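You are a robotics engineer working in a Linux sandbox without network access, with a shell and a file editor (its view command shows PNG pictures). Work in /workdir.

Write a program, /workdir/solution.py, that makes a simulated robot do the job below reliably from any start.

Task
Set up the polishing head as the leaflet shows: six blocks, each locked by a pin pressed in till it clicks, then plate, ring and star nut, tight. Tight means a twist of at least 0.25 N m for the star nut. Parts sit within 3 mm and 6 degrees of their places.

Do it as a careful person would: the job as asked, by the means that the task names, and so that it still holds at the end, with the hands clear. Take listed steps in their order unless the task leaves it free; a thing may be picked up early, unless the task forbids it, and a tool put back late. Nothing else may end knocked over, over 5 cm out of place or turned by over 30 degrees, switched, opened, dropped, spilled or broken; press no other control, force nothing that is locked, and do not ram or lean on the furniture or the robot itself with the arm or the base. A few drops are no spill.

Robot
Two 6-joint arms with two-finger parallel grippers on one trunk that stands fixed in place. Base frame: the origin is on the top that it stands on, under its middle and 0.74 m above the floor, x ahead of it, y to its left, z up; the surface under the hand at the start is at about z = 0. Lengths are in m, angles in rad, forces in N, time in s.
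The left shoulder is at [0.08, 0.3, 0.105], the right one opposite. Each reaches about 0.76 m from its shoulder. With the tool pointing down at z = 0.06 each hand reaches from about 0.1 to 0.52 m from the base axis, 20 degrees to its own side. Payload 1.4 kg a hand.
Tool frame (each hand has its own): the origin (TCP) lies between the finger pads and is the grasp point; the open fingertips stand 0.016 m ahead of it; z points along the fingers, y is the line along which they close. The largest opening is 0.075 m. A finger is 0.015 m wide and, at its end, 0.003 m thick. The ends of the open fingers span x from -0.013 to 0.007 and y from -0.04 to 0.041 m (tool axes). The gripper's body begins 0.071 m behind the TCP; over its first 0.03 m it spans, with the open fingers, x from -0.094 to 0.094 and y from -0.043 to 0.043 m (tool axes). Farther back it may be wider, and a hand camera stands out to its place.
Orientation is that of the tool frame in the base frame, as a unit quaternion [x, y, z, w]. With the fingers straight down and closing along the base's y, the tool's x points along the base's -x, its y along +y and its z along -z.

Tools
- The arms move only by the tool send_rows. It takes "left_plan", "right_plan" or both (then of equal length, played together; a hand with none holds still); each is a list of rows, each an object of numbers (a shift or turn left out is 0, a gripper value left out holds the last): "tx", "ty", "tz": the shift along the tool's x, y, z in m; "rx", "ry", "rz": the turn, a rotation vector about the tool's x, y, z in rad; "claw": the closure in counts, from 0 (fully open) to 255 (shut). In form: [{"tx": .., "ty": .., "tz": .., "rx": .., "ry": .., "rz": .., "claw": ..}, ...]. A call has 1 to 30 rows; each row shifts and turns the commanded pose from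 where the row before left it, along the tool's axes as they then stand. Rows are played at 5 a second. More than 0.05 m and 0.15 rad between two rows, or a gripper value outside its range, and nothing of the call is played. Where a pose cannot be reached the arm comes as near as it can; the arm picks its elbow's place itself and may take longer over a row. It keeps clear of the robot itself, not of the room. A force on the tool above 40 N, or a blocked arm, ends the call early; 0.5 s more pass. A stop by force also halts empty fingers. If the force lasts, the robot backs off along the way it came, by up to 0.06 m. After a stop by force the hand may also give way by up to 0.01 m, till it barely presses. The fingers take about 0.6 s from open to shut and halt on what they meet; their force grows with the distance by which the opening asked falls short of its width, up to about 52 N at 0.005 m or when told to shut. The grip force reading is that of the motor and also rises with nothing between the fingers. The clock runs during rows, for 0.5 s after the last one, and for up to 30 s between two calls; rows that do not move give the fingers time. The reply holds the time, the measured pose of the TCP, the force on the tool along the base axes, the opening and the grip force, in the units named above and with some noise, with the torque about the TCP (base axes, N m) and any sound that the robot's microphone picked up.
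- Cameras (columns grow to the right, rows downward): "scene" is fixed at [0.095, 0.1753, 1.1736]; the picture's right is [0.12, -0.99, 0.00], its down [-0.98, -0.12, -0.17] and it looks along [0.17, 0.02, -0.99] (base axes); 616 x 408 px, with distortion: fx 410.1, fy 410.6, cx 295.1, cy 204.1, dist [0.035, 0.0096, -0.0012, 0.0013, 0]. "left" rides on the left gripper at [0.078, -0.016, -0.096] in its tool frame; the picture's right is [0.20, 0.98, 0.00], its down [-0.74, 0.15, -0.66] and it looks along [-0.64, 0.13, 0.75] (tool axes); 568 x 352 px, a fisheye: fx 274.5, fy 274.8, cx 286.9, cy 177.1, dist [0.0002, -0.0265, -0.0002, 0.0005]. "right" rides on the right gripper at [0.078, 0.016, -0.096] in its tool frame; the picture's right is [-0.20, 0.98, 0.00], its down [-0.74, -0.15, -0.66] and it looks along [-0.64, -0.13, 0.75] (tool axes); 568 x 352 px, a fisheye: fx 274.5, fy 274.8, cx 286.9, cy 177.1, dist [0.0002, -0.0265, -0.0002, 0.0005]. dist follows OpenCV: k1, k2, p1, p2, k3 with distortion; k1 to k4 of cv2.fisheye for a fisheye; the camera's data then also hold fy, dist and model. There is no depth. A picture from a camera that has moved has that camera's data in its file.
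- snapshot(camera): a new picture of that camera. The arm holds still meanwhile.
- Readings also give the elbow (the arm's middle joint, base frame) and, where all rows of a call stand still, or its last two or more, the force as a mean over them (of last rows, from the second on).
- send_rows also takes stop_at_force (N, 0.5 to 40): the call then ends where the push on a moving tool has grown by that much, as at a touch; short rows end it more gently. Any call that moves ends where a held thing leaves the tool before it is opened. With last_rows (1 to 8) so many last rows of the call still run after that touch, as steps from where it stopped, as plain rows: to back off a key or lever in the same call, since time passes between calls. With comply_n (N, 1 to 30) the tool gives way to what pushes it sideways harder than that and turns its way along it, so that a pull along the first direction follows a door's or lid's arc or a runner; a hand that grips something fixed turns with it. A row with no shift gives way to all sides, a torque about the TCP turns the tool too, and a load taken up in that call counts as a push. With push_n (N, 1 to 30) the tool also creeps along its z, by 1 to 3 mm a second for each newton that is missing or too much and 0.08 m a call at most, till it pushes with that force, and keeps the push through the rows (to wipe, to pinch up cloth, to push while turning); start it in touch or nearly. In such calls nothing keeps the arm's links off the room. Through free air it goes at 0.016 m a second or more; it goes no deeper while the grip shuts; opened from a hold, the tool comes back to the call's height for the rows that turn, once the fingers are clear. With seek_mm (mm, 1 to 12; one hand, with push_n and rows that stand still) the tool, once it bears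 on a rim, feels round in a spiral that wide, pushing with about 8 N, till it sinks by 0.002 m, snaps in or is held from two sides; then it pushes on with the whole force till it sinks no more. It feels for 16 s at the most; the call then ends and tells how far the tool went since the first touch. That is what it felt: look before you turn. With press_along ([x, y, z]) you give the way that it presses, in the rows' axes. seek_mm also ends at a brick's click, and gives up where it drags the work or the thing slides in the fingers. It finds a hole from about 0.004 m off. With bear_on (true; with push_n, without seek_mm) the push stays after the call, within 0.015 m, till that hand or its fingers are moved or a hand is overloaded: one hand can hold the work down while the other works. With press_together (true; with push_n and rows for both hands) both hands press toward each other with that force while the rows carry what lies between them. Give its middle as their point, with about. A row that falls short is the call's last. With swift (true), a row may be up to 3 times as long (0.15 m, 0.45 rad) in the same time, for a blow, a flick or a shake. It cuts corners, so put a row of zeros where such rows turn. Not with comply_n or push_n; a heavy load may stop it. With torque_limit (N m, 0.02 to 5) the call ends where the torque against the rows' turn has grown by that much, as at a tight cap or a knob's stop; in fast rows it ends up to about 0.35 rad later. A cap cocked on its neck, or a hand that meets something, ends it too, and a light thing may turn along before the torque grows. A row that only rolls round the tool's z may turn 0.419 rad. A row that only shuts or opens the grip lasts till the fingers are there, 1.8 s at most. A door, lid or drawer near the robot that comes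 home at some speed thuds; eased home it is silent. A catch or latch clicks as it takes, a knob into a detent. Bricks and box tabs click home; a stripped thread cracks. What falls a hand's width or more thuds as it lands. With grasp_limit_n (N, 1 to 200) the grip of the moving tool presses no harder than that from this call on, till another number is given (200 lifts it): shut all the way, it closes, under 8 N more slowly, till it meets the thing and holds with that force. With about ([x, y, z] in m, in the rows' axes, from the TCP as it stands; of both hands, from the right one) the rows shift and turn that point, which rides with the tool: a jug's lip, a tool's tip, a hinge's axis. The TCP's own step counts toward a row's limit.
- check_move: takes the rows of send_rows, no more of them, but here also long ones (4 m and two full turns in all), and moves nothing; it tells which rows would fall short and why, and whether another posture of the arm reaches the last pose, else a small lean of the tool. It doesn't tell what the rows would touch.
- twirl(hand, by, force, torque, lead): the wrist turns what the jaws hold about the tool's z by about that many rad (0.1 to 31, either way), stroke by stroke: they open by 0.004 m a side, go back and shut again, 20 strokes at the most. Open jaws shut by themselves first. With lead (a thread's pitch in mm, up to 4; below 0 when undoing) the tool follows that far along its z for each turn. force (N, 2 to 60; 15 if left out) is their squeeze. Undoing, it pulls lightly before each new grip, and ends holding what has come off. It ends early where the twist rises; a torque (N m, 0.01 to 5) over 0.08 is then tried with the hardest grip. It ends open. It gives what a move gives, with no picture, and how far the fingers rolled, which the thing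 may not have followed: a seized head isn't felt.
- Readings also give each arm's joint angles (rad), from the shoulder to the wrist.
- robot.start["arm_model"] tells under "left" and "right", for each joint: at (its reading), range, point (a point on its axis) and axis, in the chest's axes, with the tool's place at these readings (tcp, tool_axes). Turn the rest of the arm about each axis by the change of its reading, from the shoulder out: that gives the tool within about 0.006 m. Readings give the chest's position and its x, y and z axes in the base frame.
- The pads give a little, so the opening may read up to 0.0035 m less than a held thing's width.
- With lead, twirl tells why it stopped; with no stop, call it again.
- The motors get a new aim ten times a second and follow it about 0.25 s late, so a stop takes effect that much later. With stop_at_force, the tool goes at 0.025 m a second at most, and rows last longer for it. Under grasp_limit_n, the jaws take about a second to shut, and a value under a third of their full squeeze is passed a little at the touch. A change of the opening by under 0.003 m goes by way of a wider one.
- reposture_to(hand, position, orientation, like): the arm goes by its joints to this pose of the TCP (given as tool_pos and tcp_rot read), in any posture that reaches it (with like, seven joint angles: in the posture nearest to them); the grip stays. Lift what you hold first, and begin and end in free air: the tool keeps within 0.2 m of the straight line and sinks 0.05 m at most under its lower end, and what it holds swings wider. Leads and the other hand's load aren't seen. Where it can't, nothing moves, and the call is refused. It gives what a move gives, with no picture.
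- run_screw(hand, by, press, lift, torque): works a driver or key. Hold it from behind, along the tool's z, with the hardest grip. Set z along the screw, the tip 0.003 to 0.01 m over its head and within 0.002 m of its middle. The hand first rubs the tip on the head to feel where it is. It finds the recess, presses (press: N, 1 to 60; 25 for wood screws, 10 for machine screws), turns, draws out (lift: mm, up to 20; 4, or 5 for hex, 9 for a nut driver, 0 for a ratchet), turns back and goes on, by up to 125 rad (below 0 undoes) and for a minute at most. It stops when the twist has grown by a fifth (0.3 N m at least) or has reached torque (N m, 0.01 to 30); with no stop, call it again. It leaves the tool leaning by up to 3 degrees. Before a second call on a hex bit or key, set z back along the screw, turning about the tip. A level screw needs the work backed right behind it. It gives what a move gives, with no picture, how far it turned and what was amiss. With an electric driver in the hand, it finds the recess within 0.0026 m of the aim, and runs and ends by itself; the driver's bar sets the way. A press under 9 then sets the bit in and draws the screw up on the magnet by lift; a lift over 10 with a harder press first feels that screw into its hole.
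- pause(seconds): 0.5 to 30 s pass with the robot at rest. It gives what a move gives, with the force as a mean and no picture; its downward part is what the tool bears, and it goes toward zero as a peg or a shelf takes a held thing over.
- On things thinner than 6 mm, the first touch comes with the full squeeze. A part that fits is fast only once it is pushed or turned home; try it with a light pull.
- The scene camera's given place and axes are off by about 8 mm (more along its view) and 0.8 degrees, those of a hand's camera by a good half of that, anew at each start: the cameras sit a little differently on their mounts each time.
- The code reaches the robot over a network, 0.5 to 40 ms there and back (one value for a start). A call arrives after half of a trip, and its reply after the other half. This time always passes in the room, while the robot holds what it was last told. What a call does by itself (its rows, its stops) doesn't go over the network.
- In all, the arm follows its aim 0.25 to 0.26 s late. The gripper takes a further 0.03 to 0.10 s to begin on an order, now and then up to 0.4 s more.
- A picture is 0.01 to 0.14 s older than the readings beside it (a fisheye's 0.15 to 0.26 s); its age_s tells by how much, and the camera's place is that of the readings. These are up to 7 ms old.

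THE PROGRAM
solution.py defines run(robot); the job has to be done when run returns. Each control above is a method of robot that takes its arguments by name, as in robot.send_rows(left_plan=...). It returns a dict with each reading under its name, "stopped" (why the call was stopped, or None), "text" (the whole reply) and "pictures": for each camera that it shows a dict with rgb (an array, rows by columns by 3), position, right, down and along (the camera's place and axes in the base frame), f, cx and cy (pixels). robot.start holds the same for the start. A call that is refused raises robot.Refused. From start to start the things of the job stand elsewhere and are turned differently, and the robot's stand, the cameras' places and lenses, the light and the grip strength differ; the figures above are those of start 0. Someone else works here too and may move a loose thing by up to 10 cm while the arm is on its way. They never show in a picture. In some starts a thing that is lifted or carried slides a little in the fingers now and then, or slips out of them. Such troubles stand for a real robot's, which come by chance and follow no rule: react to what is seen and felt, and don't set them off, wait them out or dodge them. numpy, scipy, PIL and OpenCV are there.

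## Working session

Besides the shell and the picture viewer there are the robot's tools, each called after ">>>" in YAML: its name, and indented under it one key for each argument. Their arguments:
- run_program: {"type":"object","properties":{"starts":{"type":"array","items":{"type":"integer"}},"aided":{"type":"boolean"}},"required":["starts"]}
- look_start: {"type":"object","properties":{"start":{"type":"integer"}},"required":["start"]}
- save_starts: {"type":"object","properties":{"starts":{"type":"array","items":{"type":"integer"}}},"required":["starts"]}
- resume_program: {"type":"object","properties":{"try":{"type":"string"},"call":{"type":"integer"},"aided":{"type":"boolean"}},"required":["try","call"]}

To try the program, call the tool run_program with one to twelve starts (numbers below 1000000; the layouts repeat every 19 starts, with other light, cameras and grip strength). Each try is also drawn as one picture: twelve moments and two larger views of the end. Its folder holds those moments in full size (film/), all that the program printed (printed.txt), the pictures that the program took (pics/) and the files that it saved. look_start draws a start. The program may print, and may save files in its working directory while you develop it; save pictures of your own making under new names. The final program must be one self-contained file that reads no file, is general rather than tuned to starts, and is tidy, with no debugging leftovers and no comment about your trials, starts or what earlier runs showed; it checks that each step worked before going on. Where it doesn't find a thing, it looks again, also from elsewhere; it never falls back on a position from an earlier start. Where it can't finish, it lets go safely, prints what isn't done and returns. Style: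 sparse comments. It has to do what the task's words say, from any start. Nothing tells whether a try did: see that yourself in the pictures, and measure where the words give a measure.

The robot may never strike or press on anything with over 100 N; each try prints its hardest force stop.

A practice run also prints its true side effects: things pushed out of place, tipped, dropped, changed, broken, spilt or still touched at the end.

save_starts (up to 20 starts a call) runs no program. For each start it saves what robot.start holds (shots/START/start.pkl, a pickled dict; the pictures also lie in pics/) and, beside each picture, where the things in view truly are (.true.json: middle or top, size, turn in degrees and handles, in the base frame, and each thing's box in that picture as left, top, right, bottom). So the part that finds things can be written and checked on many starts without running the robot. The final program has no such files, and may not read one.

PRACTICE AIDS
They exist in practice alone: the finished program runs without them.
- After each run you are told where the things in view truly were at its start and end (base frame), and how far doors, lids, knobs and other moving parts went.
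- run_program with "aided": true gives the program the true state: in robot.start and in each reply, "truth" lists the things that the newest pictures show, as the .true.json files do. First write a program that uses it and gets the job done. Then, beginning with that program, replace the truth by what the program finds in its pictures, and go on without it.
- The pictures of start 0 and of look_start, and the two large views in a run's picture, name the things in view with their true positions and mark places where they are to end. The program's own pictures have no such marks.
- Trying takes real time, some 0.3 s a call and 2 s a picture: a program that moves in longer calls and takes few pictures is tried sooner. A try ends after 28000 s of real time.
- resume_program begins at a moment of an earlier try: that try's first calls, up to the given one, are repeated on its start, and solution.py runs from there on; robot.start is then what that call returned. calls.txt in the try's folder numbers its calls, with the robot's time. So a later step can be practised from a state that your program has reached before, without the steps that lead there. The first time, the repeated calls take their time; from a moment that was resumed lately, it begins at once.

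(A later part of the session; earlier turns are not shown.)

```bash
cd /workdir && cat src/i_job.py
```

```text
# ---------------------------------------------------------------- handling

PARK = np.array([30, 8, 60, 80, 0, 0]) * DEG
GRIP_TOLERANCE = spread(1.2, 1.5, 2, 2)
IN_HAND = spread(1.5, 1, 3, 3)


def mirrored(q, hand):
    return q * [SIDE[hand], 1, 1, 1, SIDE[hand], SIDE[hand]]


class Hands:
    """Carrying, taking and letting go."""

    def __init__(self, scene):
        self.scene, self.planner, self.busy = scene, Planner(scene), set(scene.arms.values())
        self.tried = None

    def rise(self, arm, straight):
        """Joint path up to the height at which the hand travels: straight if it can be, else by the shoulder alone."""
        lowest = apply(arm.pose, arm.outline())[:, 2].min()
        if lowest > TRAVEL_HEIGHT - 0.01:
            return []
        for upright_for in (0.02, 0.008, -1.0) if straight else ():
            way = ladder(arm, arm.pose, arm.width, TRAVEL_HEIGHT - lowest, upright_for)
            if way:
                return [arm.joints_for(T) for T in way[1:]]
        return list(np.linspace(arm.q, arm.q - 0.3 * SHOULDER, 8)[1:])

    def go(self, arm, goal=None, straight=True):
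        """Lifts the hand clear and, with a goal, takes it to these joint angles."""
        path = self.rise(arm, straight)
        if goal is not None:
            path += path[-1:] + self.planner.route(arm, path[-1] if path else arm.q, goal)
        try:
            if path:
                arm.follow(path, check=True)
        except Blocked:
            if not straight:
                raise
            self.go(arm, goal, False)

    def park(self, arm):
        if arm in self.busy:
            self.go(arm, mirrored(PARK, arm.hand))
            self.busy.discard(arm)

    def move(self, arm, goal):
        for other in self.scene.arms.values():
            if other is not arm:
                self.park(other)
        if arm not in self.busy:
            arm.resume()
            self.busy.add(arm)
        self.go(arm, goal)

    def travel(self, arm, T):
        self.move(arm, arm.reach(T))

    def descend(self, arm, way, height):
        """Follows a way down to that height over its lower end. A halt on the way shows how far the arm sags there."""
        for stop in way[0][2, 3] + height + np.array([0.02, 0.0]):
            k = next((k for k, T in enumerate(way) if T[2, 3] > stop + MM), len(way) - 1)
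            goal = between(way[k - 1], way[k], min(1.0, (stop - way[k - 1][2, 3]) / (way[k][2, 3] - way[k - 1][2, 3])))
            poses = [T for T in way[:k - 1:-1] if T[2, 3] < arm.pose[2, 3] + 5 * MM] + [goal]
            arm.follow(arm.line(poses[0], 0.015) + [arm.reach(T) for T in poses[1:]], check=True)

    def outlook(self, arm, way, point):
        """A pose at or beside the top of a way from which the camera has a point well in view."""
        def cost(T):
            off_axis = abs(np.arctan2(*apply(inv(T @ arm.camera.T), point)[1:]))
            return 30 * max(0.0, off_axis - 24 * DEG) + 20 * apart(T, way[-1]) if reachable(arm, T, arm.width) else np.inf

        back = unit(way[-1][:3, 0] * [1, 1, 0])
        return min((shift(*distance * back) @ way[-1] for distance in np.arange(6) * 0.02), key=cost)

    def sight(self, arm, thing):
        """Whether a new picture shows the thing well."""
        fit = review(self.scene, arm, thing).get(thing)
        if thing not in self.scene.things:
            raise Trouble(f'the {thing.kind} has been moved')
        return bool(fit and fit.good)

    def take(self, arm, thing, grip):
        def plan(near=None):
            found = self.planner.taking(arm, thing, grip, near=near)
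            if found is None:
                raise Trouble(f'no room to grip the {thing.kind}')
            return found

        stance, seen = plan(), thing.place is not None
        self.tried = arm, stance.T
        self.travel(arm, self.outlook(arm, stance.way, thing.pose[:3, 3]))
        for height in (0.028, 0.0):
            seen |= self.sight(arm, thing)
            stance = plan(stance.T)
            if abs(arm.width - stance.width) > 5 * MM:
                arm.claw(stance.width)
            if height:
                self.descend(arm, stance.way, height)
        if not seen:
            raise Trouble(f'the {thing.kind} cannot be seen well enough')
        arm.settle(shift(0, 0, 0.025) @ stance.T, spread(1.5, 5, 2, 2), PAD)
        arm.glide(stance.T, 0.007)
        arm.settle(stance.T, GRIP_TOLERANCE, PAD)
        print('   grip miss', vec(arm.miss(stance.T, PAD)), 'gap', round(stance.gap / MM, 1))  #DEV
        self.grasp(arm, thing, grip)

    def grasp(self, arm, thing, grip):
        opening = arm.width
        arm.claw(0)
        print('   width', arm.width)  #DEV
        if not -4.5 * MM < arm.width - grip.width < 4.5 * MM:
            arm.claw(opening)
            raise Trouble(f'the {thing.kind} was not gripped as planned')
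        arm.held, arm.grip, arm.found_at, thing.rest = thing, grip, thing.pose, STANDING
        thing.attach(arm)
        thing.loosen(IN_HAND)

    def bring(self, arm, place):
        """Carries the held thing to the start of its way into a place; returns its end pose on the head and the heading."""
        thing, stance = arm.held, None
        for arrived in (False, True):
            stance = self.planner.fitting(arm, thing, place, inv(thing.T), arm.width, stance and stance.T)
            if stance is None:
                raise Trouble(f'the {thing.kind} cannot be fitted as it is held')
            self.tried = arm, stance.T
            if not arrived:
                self.travel(arm, stance.way[-1])
                if not self.sight(arm, thing):
                    raise Trouble(f'the {thing.kind} cannot be seen well in the hand')
        self.descend(arm, stance.way, 0.0)
        return inv(self.scene.head.pose) @ stance.pose, stance.heading

    def set_down(self, arm, spot):
        thing = arm.held
        for play in (0.026, 0.012):
            stance = self.planner.stance(arm, thing, spot, inv(thing.T), arm.width + play)
            if stance:
                break
        else:
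            raise Trouble(f'the {thing.kind} cannot be set down as it is held')
        self.travel(arm, stance.way[-1])
        self.sight(arm, thing)
        self.descend(arm, stance.way, 0.008)
        arm.settle(shift(0, 0, 0.006) @ stance.pose @ inv(thing.T), spread(3, 3, 1.5, 6), thing.T[:3, 3])
        arm.glide(shift(0, 0, -MM) @ stance.pose @ inv(thing.T), 0.003, arm.bear(-3 * UP, thing.T[:3, 3]))
        self.let_go(arm, play=play - 3 * MM)
        self.scene.lay(thing, thing.pose)

    def abandon(self, arm):
        """Lowers what the hand holds, right where it is, till it bears on something, and lets go."""
        height = apply(arm.pose, arm.outline())[:, 2].min()
        arm.glide(shift(0, 0, -height) @ arm.pose, 0.005, np.zeros(6), stop_at_force=20)
        self.let_go(arm)

    def let_go(self, arm, parent=None, play=0.009):
        thing, arm.held = arm.held, None
        arm.follow([arm.links], np.zeros(6), 0)
        thing.attach(parent)
        thing.loosen(spread(0.7, 0.7, 1.5, 1))
        arm.claw(arm.width + play)
```

```bash
cd /workdir && cat src/g_plan.py src/h_find.py
```

```text
# ---------------------------------------------------------------- grips and ways

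PAD = np.array([1.0, 0.0, 9.0]) * MM
TOE = np.array([-38.0, 0.0, 0.0]) * MM
TRAVEL_HEIGHT = 0.112
ANY_TURN = np.array([upright([0, 0, 0], k * 12 * DEG) for k in range(30)])
TURNS = {'block': ANY_TURN[:1], 'nut': ANY_TURN[::5]}
SET_DOWN = {'block': STANDING, 'pin': LEANING}
RELAY_COST, HOPELESS = 8.0, 50.0
ELBOW_FOLDED = 154 * DEG
STROKE, PITCH = 120 * DEG, 1.75 * MM
LEAN = {'pin': 13, 'plate': -9, 'ring': -12, 'nut': 0}


def places(kind):
    """Where the things of a kind belong, in the head's frame."""
    if kind in ('block', 'pin'):
        seat = shift(SLOT_RADIUS) if kind == 'block' else shift(SOCKET_RADIUS, 0, SOCKET_TOP - PEG_LENGTH)
        return [upright([0, 0, 0], k * 60 * DEG) @ seat for k in range(6)]
    return [shift(0, 0, {'plate': 10.2, 'ring': 26.4, 'nut': 37.5}[kind] * MM)]


def toe_down(out, height, angle):
    """A block's pose in its slot, drawn outward and standing on the edge of its narrow end (mm, mm, degrees)."""
    return shift(out * MM, 0, height * MM) @ frame(ry(-angle * DEG), TOE) @ shift(*-TOE)


def mouth(kind):
    """How far above its place a round part first meets the socket or the stud."""
    return PEG_LENGTH if kind == 'pin' else STUD_TOP - places(kind)[0][2, 3]


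def at_mouth(kind, heading, ahead, aside, height, lean=1.0):
    """A round part's pose at the mouth of its place (mm), leaning so that an edge dips in as it slides along the heading."""
    turn = upright([0, 0, 0], heading)
    step = frame(ry(lean * LEAN[kind] * DEG), np.array([ahead, aside, height]) * MM)
    return shift(0, 0, mouth(kind)) @ turn @ step @ inv(turn)


def screwed(angle):
    """How the nut moves when it is turned clockwise."""
    return upright([0, 0, -PITCH * angle / (2 * np.pi)], -angle)


def approach(kind, at, pose, heading):
    """Two poses through which a thing comes to the place `at`, where it ends turned as `pose`."""
    if kind == 'block':
        return pose @ toe_down(22, 17, 14), pose @ toe_down(0, 2, 12)
    hover = shift(8 * MM * (kind == 'pin'), 0, mouth(kind) + (30 if kind == 'plate' else 14) * MM)
    return at @ hover @ inv(at) @ pose, pose @ at_mouth(kind, heading, -2, 0, -1)


@functools.cache
def grips(kind, lying=False):
    """Tool poses in a thing's frame, each with the width that it grips. The steepest ones are a last resort."""
    heights, holds, tilts = ([28], [(0, 17.8)], (-88, -72, -60, 64, 76, 88)) if lying else {
        'block': ([38], [(0, 40), (90, 55.4), (180, 40), (270, 55.4)], (-25, -12, 0, 10, 20, 30, 42)),
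        'pin': ([24, 29], [(0, 17.8)], (-36, -25, -12, 0, 8, 15, 22, 30, 40)),
        'plate': ([12.5], [(0, 36)], (0, 8, 15, 22, 30, 40)),
        'ring': ([10], [(0, 40)], (-12, 0, 8, 15, 22, 30, 40)),
        'nut': ([10.5], [(0, 37.8)], (0, 8, 15, 22, 30, 40)),
    }[kind]
    return [SimpleNamespace(T=tool([0, 0, height * MM], yaw * DEG, tilt * DEG) @ shift(*-PAD), width=width * MM, lying=lying,
                            cost=0.0 if lying else ((tilt - 8) / 25) ** 2 + 20 * (abs(tilt) > 35) + 0.3 * rank)
            for rank, height in enumerate(heights) for yaw, width in holds for tilt in tilts]


def body_gap(arm, q, width):
    """Room between the hand and the robot's bases, pole and parked arm, both as read and as it truly stands."""
    T = fk(q, arm.hand)
    if min(np.hypot(T[0, 3] - 0.06, abs(T[1, 3]) - 0.3), np.hypot(*T[:2, 3])) > 0.31:
        return 0.1
    gaps = []
    for pose, slack in ((T, 0.0), (fk(arm.true_joints(q), arm.hand), 0.008)):
        x, y, z = apply(pose, hand_points(arm.hand, round(width, 3))[::2]).T
        gaps.append(slack + np.min([np.hypot(x - 0.06, abs(y) - 0.3) - 0.074 + np.maximum(z - 0.15, 0),
                                    np.hypot(x, y) - np.where(z < 0.07, 0.068, 0.055),
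                                    np.hypot(x - 0.095, y + 0.32 * SIDE[arm.hand]) - 0.1 + np.maximum(0.16 - z, 0)]))
    return min(gaps)


def strain(arm, T):
    """How awkward the arm's posture is for tool poses; infinite where it cannot take them."""
    q = arm.joints_for(T)
    room = np.minimum(q - LOW, HIGH - q)
    room[..., 2] = np.minimum(ELBOW_FOLDED - q[..., 2], (q[..., 2] - ELBOW_BEND - 12 * DEG) / 2)
    cost = 3 * np.exp(-room / (6 * DEG)).sum(-1) + 0.15 * q[..., 5] ** 2 + q[..., 4] ** 2
    return np.where(room.min(-1) > 2.5 * DEG, cost, np.inf)


def reachable(arm, T, width):
    return strain(arm, T) < np.inf and body_gap(arm, arm.joints_for(T), width) > 0


def ladder(arm, T, width, height, upright_for=0.02):
    """Poses rising from T. Higher up the tool leans as far as it must to stay in reach."""
    poses, lean = [T], 0.0
    outward = T[:3, 3] - arm_base(arm.hand)
    axis = unit(np.cross(outward, UP))
    for rise in np.linspace(0, height, int(height / 0.012) + 2)[1:]:
        for change in sorted(np.arange(-9, 9.1, 1.5) * DEG, key=abs) if rise > upright_for else [0.0]:
            pose = frame(rot((lean + change) * axis) @ T[:3, :3], T[:3, 3] + rise * UP)
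            if reachable(arm, pose, width):
                poses.append(pose)
                lean += change
                break
        else:
            return None
    return poses


class Planner:
    def __init__(self, scene):
        self.scene, self.barred = scene, []

    def way_up(self, arm, thing, T, hold, width, loaded):
        way = ladder(arm, T, width, max(0.03, TRAVEL_HEIGHT - (T @ inv(hold))[2, 3]))
        moving = hand_points(arm.hand, width)
        if loaded:
            moving = np.vstack([moving, apply(inv(hold), load_points(thing.kind))])
        swept = way and np.vstack([apply(P, moving) for P in way[1:]])
        return way if way and self.scene.clearance(swept, [thing, self.scene.head], MM) > 0.5 * MM else None

    def is_barred(self, arm, T):
        """Whether this arm has had trouble at about that pose."""
        alike = spread(15, 15, 6, 12)
        return any(arm is other and np.linalg.norm(untwist(inv(T) @ P) / alike) < 1 for other, P in self.barred)

    def stance(self, arm, thing, at, hold, width, entering=False, near=None, rough=False):
        """The best tool pose for a thing at a pose, held as `hold` says. Unless rough, with a clear way in and out."""
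        if np.linalg.norm(at[:2, 3] - arm_base(arm.hand)[:2]) > 0.66:
            return None
        kind, width, options, best = thing.kind, round(min(width, OPEN), 3), [], None
        poses = at @ (ANY_TURN if entering and kind == 'nut' else TURNS.get(kind, ANY_TURN))
        for quarter in range(4 if entering and LEAN.get(kind) else 1):
            heading = np.arctan2(-hold[1, 0], -hold[0, 0]) + quarter * np.pi / 2
            tools = np.stack([poses, *(approach(kind, at, poses, heading) if entering else ())], 1) @ hold
            costs = strain(arm, tools).max(1) + 0.8 * (quarter % 2) + 8 * tools[:, 0, 2, 1] ** 2
            if kind == 'nut' and (entering or thing.place is not None):
                for share in (0.25, 0.5, 0.75, 1):
                    costs = np.maximum(costs, strain(arm, poses @ screwed(share * STROKE) @ hold))
            if near is not None:
                costs += 3 * np.arccos(np.clip(((tools[:, 0, :3, :3] * near[:3, :3]).sum((1, 2)) - 1) / 2, -1, 1))
            options += zip(costs, poses, tools, itertools.repeat(heading))
        for cost, pose, tools, heading in sorted(options, key=lambda option: option[0]):
            limit, T = best.cost - (0.6 if rough else 0.1) if best else np.inf, tools[0]
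            if cost >= limit:
                break
            if self.is_barred(arm, T):
                continue
            X = np.vstack([apply(P, hand_points(arm.hand, width)) for P in tools[::2]])
            gap = self.scene.clearance(X, [thing], 0.012)
            cost += 6 * np.exp(-gap / (2.5 * MM))
            if gap < 0.5 * MM or X[:, 2].min() < MM or cost >= limit or not all(reachable(arm, P, width) for P in tools):
                continue
            if entering:
                sight = np.linspace((tools[-1] @ inv(hold))[:3, 3] + 0.01 * UP, (tools[-1] @ arm.camera.T)[:3, 3], 14)
                cost += 1.0 * (self.scene.clearance(sight, [thing, self.scene.head], MM) < 0)
            way = cost < limit and (rough or self.way_up(arm, thing, T, hold, width, not entering))
            if way and entering and not rough:
                way = self.way_up(arm, thing, tools[1], hold, width, True)
            if way:
                best = SimpleNamespace(cost=cost, T=T, pose=pose, heading=heading, way=way, gap=gap, width=width)
        return best

    def taking(self, arm, thing, grip, at=None, near=None, rough=False):
        options = []
        for play, extra in ((0.026, 0.0), (0.012, 1.0)):
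            found = self.stance(arm, thing, thing.pose if at is None else at, grip.T, grip.width + play, False, near, rough)
            if found:
                found.cost += extra
                options.append(found)
                if found.gap > 5 * MM:
                    break
        return min(options, key=lambda found: found.cost, default=None)

    def fitting(self, arm, thing, place, hold, width, near=None, rough=False):
        at = self.scene.head.pose @ places(thing.kind)[place]
        return self.stance(arm, thing, at, hold, width + 0.007, True, near, rough)

    def next_move(self, kind):
        """The thing to move next, its arm and grip, and its goal: a place on the head or a spot on the way there.

        The free places are shared out among all the things first. Rough costs are checked only where they matter."""
        things = [thing for thing in self.scene.things if thing.kind == kind and thing.place is None]
        if not things:
            return None
        taken = [thing.place for thing in self.scene.things if thing.kind == kind]
        free = [k for k in range(len(places(kind))) if k not in taken]
        hands = [(arm, grip) for arm in self.scene.arms.values()
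                 for lying in {False} | {thing.lying for thing in things} for grip in grips(kind, lying)]

        @functools.cache
        def cost(taking, index, k, rough):
            arm, grip = hands[k]
            if taking:
                found = grip.lying == things[index].lying and self.taking(arm, things[index], grip, rough=rough)
            else:
                found = not grip.lying and self.fitting(arm, things[0], free[index], grip.T, grip.width, rough=rough)
            return found.cost + grip.cost / 2 if found else np.inf

        take = np.array([[cost(True, i, k, True) for k in range(len(hands))] for i in range(len(things))])
        fit = np.array([[cost(False, j, k, True) for k in range(len(hands))] for j in range(len(free))])
        relay_cost = np.full((len(take), len(fit)), RELAY_COST)
        while True:
            direct = take[:, None] + fit
            relayed = take.min(1)[:, None] + fit.min(1) + relay_cost
            total = np.minimum(direct.min(2), relayed)
            shares = linear_sum_assignment(np.minimum(total, HOPELESS + np.minimum(fit.min(1), HOPELESS)))
            pairs = [pair for pair in zip(*shares) if total[pair] < np.inf]
            if not pairs:
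                return None
            by_relay = relayed < direct.min(2)
            i, j = min(pairs, key=lambda pair: (not things[pair[0]].fallen, by_relay[pair], -fit[pair[1]].min()))
            if by_relay[i, j]:
                givers, takers = ([k for k in np.argsort(row)[:5] if row[k] < row.min() + 2] for row in (take[i], fit[j]))
                take[i, givers] = [cost(True, i, k, False) for k in givers]
                fit[j, takers] = [cost(False, j, k, False) for k in takers]
                if take[i, givers].sum() + fit[j, takers].sum() < np.inf:
                    move = self.relay(things[i], [hands[k] for k in givers], [hands[k] for k in takers])
                    if move:
                        return move
                    relay_cost[i, j] = np.inf
            else:
                k = direct[i, j].argmin()
                take[i, k], fit[j, k] = cost(True, i, k, False), cost(False, j, k, False)
                if take[i, k] + fit[j, k] < direct[i, j, k] + 0.3:
                    return SimpleNamespace(thing=things[i], arm=hands[k][0], grip=hands[k][1], place=free[j], spot=None)

    def free_spots(self, thing):
        radius = np.linalg.norm(apply(SET_DOWN.get(thing.kind, STANDING), load_points(thing.kind))[:, :2], axis=1).max()
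        disc = turned([(0, 6), (radius / MM / 2, 6), (radius / MM, 6), (radius / MM, 25)], 12)
        for x, y in itertools.product(np.arange(0.1, 0.5, 0.02), np.arange(-0.5, 0.6, 0.02)):
            room = min(np.hypot(x, y) - 0.09, np.hypot(x - 0.06, abs(y) - 0.3) - 0.13,
                       np.hypot(*self.scene.head.pose[:2, 3] - [x, y]) - DISC_RADIUS) - radius
            if room > 0.012:
                room = min(room, self.scene.clearance(disc + [x, y, 0], [thing], 0.035))
                if room > 0.012:
                    yield np.array([x, y, 0.0]), 3 * np.exp(-(room - 0.012) / 0.008)

    def relay(self, thing, givers, takers):
        """A spot on the table where one of the first grips can leave the thing for one of the second."""
        oblong = thing.kind in SET_DOWN

        def rough(hands, at):
            costs = []
            for arm, grip in hands:
                x, y, _ = at[:3, 3] - arm_base(arm.hand)
                turns = [0.0, np.pi][:1 + (thing.kind == 'pin')] if oblong else np.arctan2(y, x) + np.array([0, -1.4, 1.4])
                costs.append(strain(arm, np.array([at @ upright([0, 0, 0], turn) @ grip.T for turn in turns])).min())
            return min(costs)

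        spots = []
        for p, cost in self.free_spots(thing):
            reach = [min(np.linalg.norm(p[:2] - arm_base(arm.hand)[:2]) for arm, _ in hands) for hands in (givers, takers)]
            if max(reach) < 0.58:
                stretch = sum(((r - 0.33) / 0.12) ** 2 for r in reach)
                spots.append((cost + stretch + np.linalg.norm(p - thing.pose[:3, 3]), cost, p))
        options = []
        for _, cost, p in sorted(spots, key=lambda spot: spot[0])[:25 if oblong else 80]:
            for yaw in np.arange(12) * 30 * DEG if oblong else [0.0]:
                at = upright(p, yaw) @ SET_DOWN.get(thing.kind, STANDING)
                options.append((cost + rough(givers, at) + rough(takers, at), cost, at))
        best = None
        for estimate, cost, at in sorted(options, key=lambda option: option[0])[:12]:
            if estimate >= (best.cost if best else np.inf):
                break
            give, take = ([(found.cost, arm, grip) for arm, grip in hands if (found := self.taking(arm, thing, grip, at))]
                          for hands in (givers, takers))
            if give and take:
                first, arm, grip = min(give, key=lambda option: option[0])
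                cost += first + min(option[0] for option in take)
                if cost < (best.cost if best else np.inf):
                    best = SimpleNamespace(thing=thing, arm=arm, grip=grip, place=None, spot=at, cost=cost)
        return best

    def route(self, arm, start, goal):
        """A joint path that keeps the hand and its load clear of everything: direct, higher up, or by way of the front."""
        def gap(q):
            X = apply(fk(arm.true_joints(q), arm.hand), moving)
            return min(self.scene.clearance(X, [arm.held], 0.015), X[:, 2].min(), body_gap(arm, q, arm.width) + 0.012)

        moving = arm.outline()
        least = min(0.012, gap(start), gap(goal)) - 1e-6
        for pan in (np.pi, 0.8, 0.4):
            ends = [np.r_[np.clip(q[0], -pan, pan), q[1:]] for q in (start, goal)]
            detours = [[]] + [[np.r_[q[0], lift, elbow, np.pi - lift - elbow - 0.3, q[4:]] for q in via]
                              for via in ([sum(ends) / 2], ends) for lift, elbow in ((0.15, 1.5), (0.0, 1.35))]
            for detour in detours:
                corners, path = [start, ends[0], *detour, ends[1], goal], []
                for a, b in zip(corners, corners[1:]):
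                    n = int(np.max(abs(b - a) / [0.07, 0.07, 0.08, 0.09, 0.09, 0.11])) + 2 * (a != b).any()
                    path += [a + (b - a) * (1 - np.cos(angle)) / 2 for angle in np.linspace(0, np.pi, n + 1)[1:]]
                if all(gap(q) >= least for q in path):
                    return path or [goal]
        raise Trouble(f'no clear way for the {arm.hand} arm')
# ---------------------------------------------------------------- finding the things

WANTED = {'head': 1, 'holder': 1, 'block': 6, 'pin': 6, 'plate': 1, 'ring': 1, 'nut': 1}
# Height and radius of the patch that each kind shows from above (mm), and the turns to try (degrees).
PATCH = {'head': (31, 143, range(0, 60, 10)), 'holder': (14, 78, range(0, 180, 20)), 'block': (38, 32, range(0, 360, 30)),
         'pin': (18, 15, [0]), 'plate': (3, 51, [0]), 'ring': (8, 21, [0]), 'nut': (11, 21, (0, 20, 40))}
LEAST_EDGES = {'head': 100, 'holder': 30, 'block': 36, 'pin': 15, 'plate': 25, 'ring': 15, 'nut': 17}
CELL = 2.5 * MM


def tinted(view, kind):
    """Which pixels have the colour of that kind, judged against the table's."""
    rgb = cv2.GaussianBlur(view.rgb, (0, 0), 0.8)
    plain = rgb[rgb.min(2) > 0.7 * rgb.max(2)]
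    level = plain.sum(1)
    r, g, b = np.moveaxis(rgb / np.median(plain[level > 0.6 * np.percentile(level, 85)], 0), 2, 0)
    if kind == 'head':
        return b > 1.45 * r + 0.03
    if kind == 'block':
        return (r > 1.45 * g) & (g < 1.5 * b) & (r > 0.25)
    if kind == 'holder':
        return (r > 1.12 * b) & (g > b) & (g < 1.7 * b) & (r < 1.35 * g) & (g < 0.75)
    if kind == 'nut':
        return (g < 0.55) & (r < 1.25 * b) & (b < 1.6 * r)
    return (g > 1.8 * b) & (r > g) & (r > 0.2)


def unexplained(scene, view, camera):
    """The pixels that show neither the fingers nor a part that is known."""
    mask, back = np.ones((view.h, view.w), np.uint8), inv(camera.pose)
    for thing in [camera.parent.fingers] + [thing for thing in scene.things if thing.kind not in ('head', 'holder')]:
        for piece in thing.pieces:
            X = apply(back @ thing.pose, piece.points)
            if (unit(X)[:, 2] > 0.1).all():
                cv2.fillConvexPoly(mask, cv2.convexHull(view.project(X).round().astype(np.int32)), 0)
    return cv2.erode(mask, np.ones((3, 3), np.uint8)) > 0


def hints(scene, view, camera, kind):
    """Places on the table at which the picture suggests a thing of that kind, the likeliest first."""
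    height, radius = PATCH[kind][0] * MM, PATCH[kind][1] * MM
    eye = camera.pose[:3, 3]
    steps = np.arange(-0.42, 0.42, CELL)
    x, y = np.meshgrid(eye[0] + steps, eye[1] + steps)
    X = apply(inv(camera.pose), np.stack([x, y, np.full_like(x, height)], -1).reshape(-1, 3))
    uv = np.where(view.shows(X, 0)[:, None], view.project(X), -9).reshape(x.shape + (2,)).astype(np.float32)

    def flat(image):
        return cv2.remap(image.astype(np.float32), uv[..., 0], uv[..., 1], cv2.INTER_LINEAR)

    def mean(image, kernel, weights=1.0):
        return cv2.filter2D(image, -1, (weights * kernel / kernel.sum()).astype(np.float32), borderType=cv2.BORDER_CONSTANT)

    free, n = unexplained(scene, view, camera), int(1.7 * radius / CELL)
    offset = (np.arange(-n, n + 1) + 1j * np.arange(-n, n + 1)[:, None]) * CELL / radius
    if kind == 'plate':
        grey = cv2.GaussianBlur(np.log(flat(view.rgb.sum(2)) + 30), (0, 0), 1.0)
        slope = cv2.Sobel(grey, -1, 1, 0) + 1j * cv2.Sobel(grey, -1, 0, 1)
        slope = slope ** 2 / (abs(slope) ** 2 + 0.1 ** 2) * (cv2.erode(flat(free), np.ones((5, 5))) > 0.9)
        rim, outward = abs(abs(offset) - 1) < 0.05, np.exp(2j * np.angle(offset))
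        score = mean(slope.real.copy(), rim, outward.real) + mean(slope.imag.copy(), rim, outward.imag)
    else:
        patch = flat(tinted(view, kind) & free)
        score = mean(patch, abs(offset) < 1) - 0.7 * mean(patch, abs(abs(offset) - 1.5) < 0.2)
    from_arm = np.hypot(x - 0.06, abs(y) - 0.3)
    score[(from_arm < 0.06) | (from_arm > 0.7) | (np.hypot(x, y) < 0.065) | (x < -0.05)] = 0
    if kind != 'head':
        score[np.hypot(x - scene.head.T[0, 3], y - scene.head.T[1, 3]) < DISC_RADIUS] = 0
    for _ in range(WANTED[kind] + 4):
        k = np.unravel_index(score.argmax(), score.shape)
        if score[k] < 0.35:
            return
        yield np.array([x[k], y[k], 0.0])
        score[np.hypot(x - x[k], y - y[k]) < 1.2 * radius] = 0


def recognise(scene, view, camera, kind, place):
    """The pose in the camera's frame of a thing of that kind near a place, if its outline is there."""
    probe = scene.probe
    probe.kind = kind
    guesses = [[upright(place, turn * DEG) for turn in PATCH[kind][2]]]
    in_reach = min(np.linalg.norm((place - arm_base(hand))[:2]) for hand in SIDE) < 0.53
    if kind == 'pin' and in_reach and not scene.footing(kind, place) and np.linalg.norm(camera.pose[:3, 3] - place) < 0.46:
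        guesses.append([upright(place, turn * DEG) @ shift(-0.018 * rest[0, 2]) @ rest
                        for rest in (LEANING, LYING) for turn in range(0, 360, 30)])
    for group in guesses:
        fits = []
        for T in group:
            scene.lay(probe, T)
            probe.loosen(spread(0, 1.5, 0.5, 0))
            fits.append(scene.fit(view, camera, probe))
        fit = max(fits, key=lambda fit: fit.good * fit.count * fit.share)
        scene.tried = fit  #DEV
        share = 0.66 if probe.fallen else {'head': 0.55, 'holder': 0.7}.get(kind, 0.77)
        if fit.good and fit.count >= LEAST_EDGES[kind] and fit.share > share:
            return fit.T


def search(scene, view, camera, kind):
    """Adds to the scene the missing things of that kind that the picture shows."""
    for place in hints(scene, view, camera, kind) if scene.lacks(kind) else []:
        Z = recognise(scene, view, camera, kind, place)
        if Z is not None:
            T = camera.pose @ Z
            if all(apart(T, thing.pose) > 0.02 for thing in scene.things if thing.kind != 'holder' and kind != 'holder'):
                thing = scene.add(kind, T)
                thing.loosen(spread(30, 0, 0, 0))
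                scene.measure(view, camera, thing, Z)
                print('   found', kind, round(lean_of(thing.rest) / DEG), thing.pose[:3, 3], round(yaw_of(thing.pose @ inv(thing.rest)) / DEG), round(scene.tried.share, 2), scene.tried.count)  #DEV
        if not scene.lacks(kind):
            return


def review(scene, arm, sought=None):
    """Takes a picture, strikes off the loose things that are gone and adds those that it newly shows."""
    view = scene.picture(arm.hand)
    fits = scene.look(arm, view)
    for thing, fit in fits.items():
        plain = fit.seen >= 24 and np.linalg.norm((thing.pose - arm.camera.pose)[:3, 3]) < 0.35
        if fit.gone and thing in scene.loose() and (plain or thing is sought):
            scene.forget(thing)
    for kind in WANTED:
        if kind == 'head' or scene.head:
            search(scene, view, arm.camera, kind)
    return fits
```

```bash
cd /workdir && cat src/f_scene.py src/e_arm.py
```

```text
# ---------------------------------------------------------------- keeping track of the things

ON_TABLE = {'head': spread(10, 1, 0.15, 6), 'block': spread(10, 0.3, 0.2, 12), 'pin': spread(10, 0.3, 0.5, 0),
            'plate': spread(10, 0.3, 0.2, 0), 'ring': spread(10, 0.3, 0.2, 0), 'nut': spread(10, 0.3, 0.2, 15),
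            'holder': spread(12, 0.3, 0.2, 10), 'fallen': spread(10, 0.3, 0.7, 15)}
EDGE_BIAS = 0.15


@functools.cache
def box_of(kind):
    return np.min([piece.low for piece in SHAPES[kind]], 0), np.max([piece.high for piece in SHAPES[kind]], 0)


@functools.cache
def bounds(kind):
    centre = np.mean(box_of(kind), 0)[:, 0]
    return centre, max(np.linalg.norm(piece.points - centre, axis=1).max() for piece in SHAPES[kind])


class Scene:
    def __init__(self, robot):
        self.robot, self.estimate = robot, Estimate()
        self.arms = {hand: Arm(robot, self.estimate, hand) for hand in SIDE}
        self.things, self.head, self.lost = [], None, []
        self.probe = Body(self.estimate, np.eye(4), np.zeros(6))

    def add(self, kind, T):
        thing = Body(self.estimate, T, np.zeros(6), kind=kind)
        self.lay(thing, T)
        self.things.append(thing)
        if kind == 'head':
            self.head = thing
        for pin in self.loose('pin') if kind == 'holder' else []:
            if not pin.fallen and abs(pin.T[2, 3] - self.footing('pin', pin.T[:3, 3])) > 2 * MM:
                self.lay(pin, pin.T)
        return thing

    def lay(self, thing, T):
        """Takes a thing to rest on the table near that pose."""
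        rests = [STANDING, LEANING, LYING] if thing.kind == 'pin' else [STANDING]
        thing.rest = min(rests, key=lambda rest: abs(lean_of(rest) - lean_of(T)))
        if thing.fallen:
            thing.put(upright([*T[:2, 3], 0], np.arctan2(T[1, 2], T[0, 2])) @ thing.rest, ON_TABLE['fallen'])
        else:
            thing.put(upright([*T[:2, 3], self.footing(thing.kind, T[:3, 3])], yaw_of(T)), ON_TABLE[thing.kind])

    def forget(self, thing):
        print(f'A {thing.kind} has to be looked for again.')
        self.things.remove(thing)
        self.lost.append(thing.pose[:3, 3])

    def loose(self, kind=None):
        return [thing for thing in self.things
                if thing.parent is None and thing is not self.head and kind in (None, thing.kind)]

    def lacks(self, kind):
        return sum(thing.kind == kind for thing in self.things) < WANTED[kind]

    def footing(self, kind, place):
        """How high over the table a thing's frame lies there: a pin may stand in its holder."""
        held = any((abs(apply(inv(holder.T), place)[:2]) < HOLDER_HALF).all() for holder in self.loose('holder'))
        return {'head': DISC_TOP, 'pin': held * PIN_IN_HOLDER}.get(kind, 0.0)

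    def in_front(self, camera, thing, Z):
        """Pieces of other things that may hide this one or lie right behind it."""
        back, pieces = inv(camera.pose), []
        centre, radius = bounds(thing.kind) if thing.kind in SHAPES else (np.zeros(3), 0.0)
        centre = apply(Z, centre)
        for other in self.things if radius else []:
            P = back @ other.pose
            middle, size = bounds(other.kind)
            middle = apply(P, middle)
            angle = np.arccos(np.clip(unit(middle) @ unit(centre), -1, 1))
            if other is not thing and angle < 1.3 * (size / np.linalg.norm(middle) + radius / np.linalg.norm(centre)):
                pieces += placed(other.pieces, P)
        if camera.parent and radius:
            pieces += placed(camera.parent.fingers.pieces, inv(camera.T))
        return pieces

    def fit(self, view, camera, thing, start=None):
        """Fits a thing's outline near where it is expected, or near a start pose in the camera's frame."""
        Z = inv(camera.pose) @ thing.pose
        H = thing.jacobian() - adjoint(inv(Z)) @ camera.jacobian()
        S = H @ self.estimate.P @ H.T + np.diag(spread(0.1, 0.1, 0.05, 0.05) ** 2)
        radius = bounds(thing.kind)[1] if thing.kind in SHAPES else 0.04
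        scale = view.f[0] / np.linalg.norm(Z[:3, 3])
        blur = scale * np.sqrt(np.trace(S[:3, :3]) + radius ** 2 * np.trace(S[3:, 3:]) / 2)
        reach = np.clip(1.5 * blur, 3.5, max(3.5, min(0.55 * radius * scale, 36))) if start is None else 5
        reaches = [int(r + 0.5) for r in np.geomspace(reach, 2, int(np.log(reach / 2) / 0.45) + 2)]
        pieces, others = thing.pieces, self.in_front(camera, thing, Z if start is None else start)
        if thing.kind == 'head' and reach > 13:
            start = fit_pose(view, pieces[:2], Z, S, others, [r for r in reaches if r > 9], start).T
            reaches = [12, 8, 5, 3, 2]
        fit = fit_pose(view, pieces, Z, S, others, reaches, start)
        ray = unit(inv(Z)[:3, 3])
        noise = np.diag(spread(0.1, 0.1, 0.1, 0.1) ** 2 * (25 if thing.kind == 'fingers' else 1))
        noise[:3, :3] += (EDGE_BIAS / scale) ** 2 * (np.eye(3) + np.outer(ray, ray) * (view.f[0] / scale / radius) ** 2)
        soften = np.linalg.inv(np.eye(6) + fit.info @ noise)
        fit.update = H, soften @ fit.info, soften @ (fit.info + np.linalg.inv(S)) @ untwist(inv(Z) @ fit.T)
        fit.moved = np.linalg.norm(rotvec(Z[:3, :3].T @ fit.T[:3, :3])) > 2 * DEG and thing.kind == 'head'
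        fit.good = fit.count >= 14 and fit.share > (0.45 if thing.kind == 'head' else 0.6) and fit.strain < 6
        fit.gone = fit.seen >= 14 and (fit.share < 0.45 or fit.strain >= 6)
        return fit

    def measure(self, view, camera, thing, start=None):
        fit = self.fit(view, camera, thing, start)
        if fit.good and fit.moved:
            self.estimate.update(*fit.update, certain=False)
            fit = self.fit(view, camera, thing)
        if fit.good:
            self.estimate.update(*fit.update)
        return fit

    def measure_all(self, view, arm, things):
        """Fits the head first. If the parts on it disagree, tries them first and keeps what matches more edges."""
        before, outcomes = self.estimate.state(), []
        for order in (things, things[1:] + things[:1]):
            if outcomes:
                self.estimate.restore(before)
                arm.stray(0.7)
            fits = {thing: self.measure(view, arm.camera, thing) for thing in order}
            outcomes.append((sum(fit.good * fit.count for fit in fits.values()), fits, self.estimate.state()))
            if self.head not in fits or not any(fit.gone for thing, fit in fits.items() if thing.parent is self.head):
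                break
        if len(outcomes) > 1: print('   two orders', [o[0] for o in outcomes])  #DEV
        _, fits, state = max(outcomes, key=lambda outcome: outcome[0])
        self.estimate.restore(state)
        return fits

    def picture(self, name):
        return View(self.robot.snapshot(camera=name)['pictures'][name])

    def look(self, arm, view=None):
        """Takes a picture with the hand's camera and refits all that it shows; returns each thing's fit."""
        view = view or self.picture(arm.hand)
        mount_unsure = np.trace(self.estimate.P[arm.camera.span, arm.camera.span][:3, :3]) > MM ** 2
        if mount_unsure and arm.width > 0.05 and not arm.held:
            self.measure(view, arm.camera, arm.fingers)
        if self.head:
            self.head.loosen(spread(0.1, 0, 0, 0.05))
        if arm.held:
            arm.held.loosen(spread(0.3, 0.3, 0.5, 0.5))
        back, shown = inv(arm.camera.pose), []
        for thing in sorted(self.things, key=lambda t: (t is not self.head, np.linalg.norm(apply(back, t.pose[:3, 3])))):
            centre, radius = bounds(thing.kind)
            centre = apply(back @ thing.pose, centre)
            if np.linalg.norm(centre) < min(0.6, 22 * radius) and unit(centre)[2] > 0.55 - radius / np.linalg.norm(centre):
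                shown.append(thing)
        fits = self.measure_all(view, arm, shown)
        if arm.held and fits[arm.held].seen >= 20 and not fits[arm.held].good:
            fits[arm.held] = self.refit_held(view, arm)
        return fits

    def refit_held(self, view, arm):
        """Looks for a thing that has slid or swung in the fingers."""
        thing, starts = arm.held, []
        thing.loosen(spread(3, 3, 6, 6))
        for swing, slide in itertools.product((0, -10, 10, -22, 22), (0, 5, 11)):
            starts.append(inv(arm.camera.T) @ frame(ry(swing * DEG), PAD + slide * MM * UP) @ shift(*-PAD) @ thing.T)
        fit = max((self.fit(view, arm.camera, thing, start) for start in starts), key=lambda fit: fit.good * fit.count)
        if fit.good:
            self.estimate.update(*fit.update, certain=False)
        return self.measure(view, arm.camera, thing)

    def clearance(self, points, skip=(), far=0.03):
        """Least distance from these points to the things, up to `far`."""
        least, points = far, np.ascontiguousarray(points.T)
        low, high = points.min(1), points.max(1)
        for thing in self.things:
            T, (centre, radius) = thing.pose, bounds(thing.kind)
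            centre = apply(T, centre)
            if thing in skip or np.maximum(low - centre, centre - high).max() > radius + least:
                continue
            X = T[:3, :3].T @ (points - T[:3, 3:])
            corners = box_of(thing.kind)
            X = X[:, ((X > corners[0] - least) & (X < corners[1] + least)).all(0)]
            for piece in thing.pieces if X.size else []:
                near = X[:, ((X > piece.low - least) & (X < piece.high + least)).all(0)]
                if near.size and not piece.hole:
                    least = min(least, piece.gap(near.T).min())
        return least
# ---------------------------------------------------------------- the arms

OPEN = 0.075
FRICTION = np.array([[-0.28, -0.83, -1.0, -0.75, -0.65, -0.58], [0.28, 0.68, 0.72, 0.62, 0.6, 0.58]]) * DEG
BACKLASH = np.array([0.12, 0.1, 0.1, 0.08, 0.08, 0.06]) * DEG
WEIGHT = {'block': 1.5, 'pin': 0.3, 'plate': 3.0, 'ring': 0.6, 'nut': 0.3}
STIFFNESS = np.array([80.0, 80.0, 80.0, 10.0, 10.0, 10.0])
SHOULDER = np.eye(6)[1]
GEAR_GIVE = 0.06
LOCAL_ERROR, LOCAL_RANGE = 0.25 * DEG, 40 * DEG


class Trouble(Exception):
    """A step could not be done as planned."""


class Blocked(Trouble):
    """The robot did not play a move to its end."""


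class Arm:
    """Moves in the joints' own readings. The true joints differ by offsets, sag and a local error, all estimated."""

    def __init__(self, robot, estimate, hand):
        self.robot, self.hand = robot, hand
        self.errors = np.zeros(16)
        estimate.add(self, np.r_[np.full(6, 2.2 * DEG), np.full(4, 0.03), np.full(6, LOCAL_ERROR)])
        self.q, self.snapped = None, False
        self.read(robot.start)
        self.command, self.aim, self.bearing = self.q, fk(self.q, hand), np.zeros(6)
        self.drag, self.held, self.grip, self.found_at = np.zeros((2, 6)), None, None, None
        reading = frame(Rotation.from_quat(robot.start[hand + '_tcp_rot']).as_matrix(), robot.start[hand + '_tool_pos'])
        mount = inv(reading) @ View(robot.start['pictures'][hand]).given
        self.camera = Body(estimate, mount, spread(4, 4, 0.4, 0.4), self)
        self.fingers = Body(estimate, np.eye(4), np.zeros(6), self, 'fingers')

    def read(self, reply):
        a, s = reply[self.hand + '_joint angles'], SIDE[self.hand]
        q = np.array([-s * a[0], a[1], a[3], a[4], s * (a[5] - np.pi / 2), s * a[6]])
        if self.q is not None:
            self.stray(np.exp(-np.linalg.norm(q - self.q) / LOCAL_RANGE))
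        self.q, self.reply = q, reply
        self.width = reply[self.hand + '_grip_width']
        self.force = np.array(reply.get(self.hand + '_mean force', reply[self.hand + '_ft_force']))  #DEV

    def stray(self, keep):
        """Keeps that share of the local error and allows for a new one."""
        self.errors = np.r_[self.errors[:10], keep * self.errors[10:]]
        local = slice(self.span.stop - 6, self.span.stop)
        self.estimate.loosen(local, np.full(6, LOCAL_ERROR * np.sqrt(1 - keep ** 2)), keep)

    def error_terms(self, q):
        _, lift, elbow, wrist, sway, _ = np.moveaxis(q, -1, 0)
        forearm = np.sin(lift + elbow - ELBOW_BEND) - 1
        terms = np.broadcast_to(np.c_[np.eye(6), np.zeros((6, 4)), np.eye(6)], q.shape + (16,)).copy()
        for k, sag in enumerate(((np.sin(lift) + forearm) / 2, forearm, -np.sin(lift + elbow + wrist), np.sin(sway))):
            terms[..., 1 + k, 6 + k] = sag
        return terms

    def true_joints(self, q):
        return q + self.error_terms(q) @ self.errors

    def slack(self, q, lag):
        """What the gears give under the torque that lag and gravity put on them."""
        q = self.true_joints(q)
        gravity = np.array([0, -0.055, -0.05, 0.185 * np.sin(q[1:4].sum() - np.pi), 0.113 * np.sin(q[4]), 0])
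        return GEAR_GIVE * lag + BACKLASH * (np.tanh((lag + gravity) / (0.15 * DEG)) + [0, 1, 1, 0, 0, 0])

    @property
    def links(self):
        return self.q - self.slack(self.q, self.command - self.q)

    @property
    def pose(self):
        return fk(self.true_joints(self.links), self.hand)

    @property
    def dropped(self):
        return self.held is not None and self.width < self.grip.width / 2

    def jacobian(self):
        J = np.zeros((6, len(self.estimate.P)))
        J[:, self.span] = joint_twists(self.true_joints(self.q), self.hand) @ self.error_terms(self.q)
        return J

    def nudge(self, step):
        self.errors = self.errors + step

    def joints_for(self, T):
        """The joint readings at which the tool truly has this pose."""
        q = ik(T, self.hand)
        return q - self.error_terms(q) @ self.errors

    def reach(self, T):
        q = self.joints_for(T)
        if np.isnan(q).any():
            raise Trouble(f'the {self.hand} arm cannot reach that far')
        return q

    def outline(self):
        """Points all over the hand and what it holds."""
        points = hand_points(self.hand, round(self.width, 3))
        return np.vstack([points, apply(self.held.T, load_points(self.held.kind))]) if self.held else points

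    def call(self, name, **arguments):
        try:
            reply = getattr(self.robot, name)(**arguments)
        except self.robot.Refused as refusal:
            raise Blocked(f'the {self.hand} arm refused: {refusal}')
        self.read(reply)
        self.snapped |= any('heard' in line and ('snap' in line or 'click' in line) for line in reply['text'].splitlines())
        return reply

    def rows(self, commands):
        rows = []
        for q in commands:
            start, T = self.aim, fk(q, self.hand)
            step = untwist(inv(start) @ T)
            n = int(max(np.linalg.norm(step[:3]) / 0.048, np.linalg.norm(step[3:]) / 0.145)) + 1
            for k in range(1, n + 1):
                step = untwist(inv(self.aim) @ between(start, T, k / n)).round(4)
                self.aim = self.aim @ twist(step)
                rows.append(dict(zip(('tx', 'ty', 'tz', 'rx', 'ry', 'rz'), step.tolist())))
        return rows

    def play(self, commands, check=False, **stops):
        rows = self.rows(commands)
        self.command = commands[-1]
        for first in range(0, len(rows), 30):
            plan = {self.hand + '_plan': rows[first:first + 30]}
            if check and 'fall short' in self.robot.check_move(**plan)['text']:
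                self.resume()
                raise Blocked(f'the {self.hand} arm cannot go that way')
            reply = self.call('send_rows', **plan, **stops)
            if reply['stopped'] or 'out of reach' in reply['text']:
                self.resume()
                if self.dropped:
                    raise Trouble(f'the {self.held.kind} has slipped from the fingers')
                if stops:
                    break
                raise Blocked(f'the {self.hand} arm was stopped')
        return reply

    def resume(self):
        """Sets the command, unknown after a stop of either arm, to where the arm is."""
        self.aim = T = fk(self.q, self.hand)
        self.command, self.bearing = self.q, np.zeros(6)
        with contextlib.suppress(Blocked):
            self.call('reposture_to', hand=self.hand, position=T[:3, 3].tolist(),
                      orientation=Rotation.from_matrix(T[:3, :3]).as_quat().tolist(),
                      like=list(self.reply[self.hand + '_joint angles']))

    def band(self, q):
        """How far each joint trails its command, either way. The shoulder's friction grows with its load."""
        return np.sort(FRICTION * [1, 1 + np.sin(q[1]), 1, 1, 1, 1] + self.drag, 0)

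    def follow(self, path, push=None, rest=3, **options):
        """Plays a joint path with commands that run ahead by what friction holds back.

        push: the further lead that exerts a force at the end. Without it the way is free and the friction is learned."""
        start, last = self.q, self.links
        lead, commands, run = self.command - self.q - self.bearing, [], np.zeros(6)
        self.drag *= np.exp(-(np.linalg.norm(path[-1] - start) / LOCAL_RANGE) ** 2)
        bearing = np.zeros(6) if push is None else push.copy()
        if self.held:
            bearing += self.bear(WEIGHT[self.held.kind] * UP, self.held.T[:3, 3], path[-1])
        for q, extra in zip(path, np.linspace(self.bearing, bearing, len(path) + 1)[1:]):
            lead = np.clip(lead + 10 * (q - last), *self.band(q))
            run = np.where(run * (q - last) >= 0, run, 0) + q - last
            commands.append(np.clip(q + lead + extra + self.slack(q, lead + extra), LOW + 0.004, HIGH - 0.004))
            last = q
        self.bearing = bearing
        reply = self.play(commands + commands[-1:] * rest, **options)
        if push is None and rest > 1:
            side = np.array([[-1], [1]])
            slid = (side * run > 0.25 * DEG) & (abs(self.q - start) > 0.15 * DEG)
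            error = slid * np.clip(self.command - self.q - bearing - self.band(last), -1.5 * DEG, 1.5 * DEG)
            self.drag = np.clip(self.drag + 0.5 * error, -1.5 * DEG, 1.5 * DEG)
        return reply

    def bear(self, force, point, q=None):
        """The lead of the command at which a point of the tool exerts this force."""
        return self.motion(point, q)[:3].T @ force / STIFFNESS

    def line(self, T, step):
        start = self.pose
        size = untwist(inv(start) @ T)
        n = int(max(np.linalg.norm(size[:3]) / step, np.linalg.norm(size[3:]) / (5 * step))) + 1
        return [self.reach(between(start, T, k / n)) for k in range(1, n + 1)]

    def glide(self, T, step=0.012, push=None, rest=3, **options):
        return self.follow(self.line(T, step), push, rest, **options)

    def miss(self, T, point=np.zeros(3)):
        """What is left to go for a point of the tool, and the turn that is left, in the base frame."""
        pose = self.pose
        return np.r_[apply(T, point) - apply(pose, point), rotvec(T[:3, :3] @ pose[:3, :3].T)]

    def motion(self, point, q=None):
        """How a point of the tool shifts and turns in the base frame for each joint's turn."""
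        q = self.true_joints(self.q if q is None else q)
        return np.kron(np.eye(2), fk(q, self.hand)[:3, :3]) @ adjoint(shift(*-point)) @ joint_twists(q, self.hand)

    def settle(self, T, tolerance, point=np.zeros(3), tries=4):
        """Works off what friction left. Shoulder and elbow move by jerks, so the wrist does the fine part."""
        for _ in range(tries):
            miss = self.miss(T, point)
            if np.linalg.norm(miss / tolerance) < 1.3:
                return True
            A, b = self.motion(point) / tolerance[:, None], miss / tolerance
            for free in ([0, 3, 4, 5], [0, 1, 3, 4, 5], [0, 1, 2, 3, 4, 5]):
                step, B = np.zeros(6), A[:, free]
                step[free] = np.linalg.solve(B.T @ B + np.eye(len(free)) / (1.5 * DEG) ** 2, B.T @ b)
                if np.linalg.norm(A @ step - b) < 0.8:
                    break
            self.follow([self.links + step])
        return np.linalg.norm(self.miss(T, point) / tolerance) < 1.3

    def arc(self, point):
        """The way that a point of the tool goes for each metre that the shoulder alone lowers it."""
        way = self.motion(point)[:3, 1]
        return way / -way[2]

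    def sink(self, point, depth, force):
        """Lowers a point and bears down on it by the shoulder alone, so that no other joint's friction leads it astray."""
        turn = SHOULDER * -depth / self.motion(point)[2, 1]
        self.follow(list(np.linspace(self.links, self.links + turn, 4)[1:]), SHOULDER * self.bear(-force * UP, point), 2)

    def claw(self, width):
        self.call('send_rows', **{self.hand + '_plan': [{'claw': round(255 * (1 - np.clip(width / OPEN, 0, 1)))}, {}]})
```

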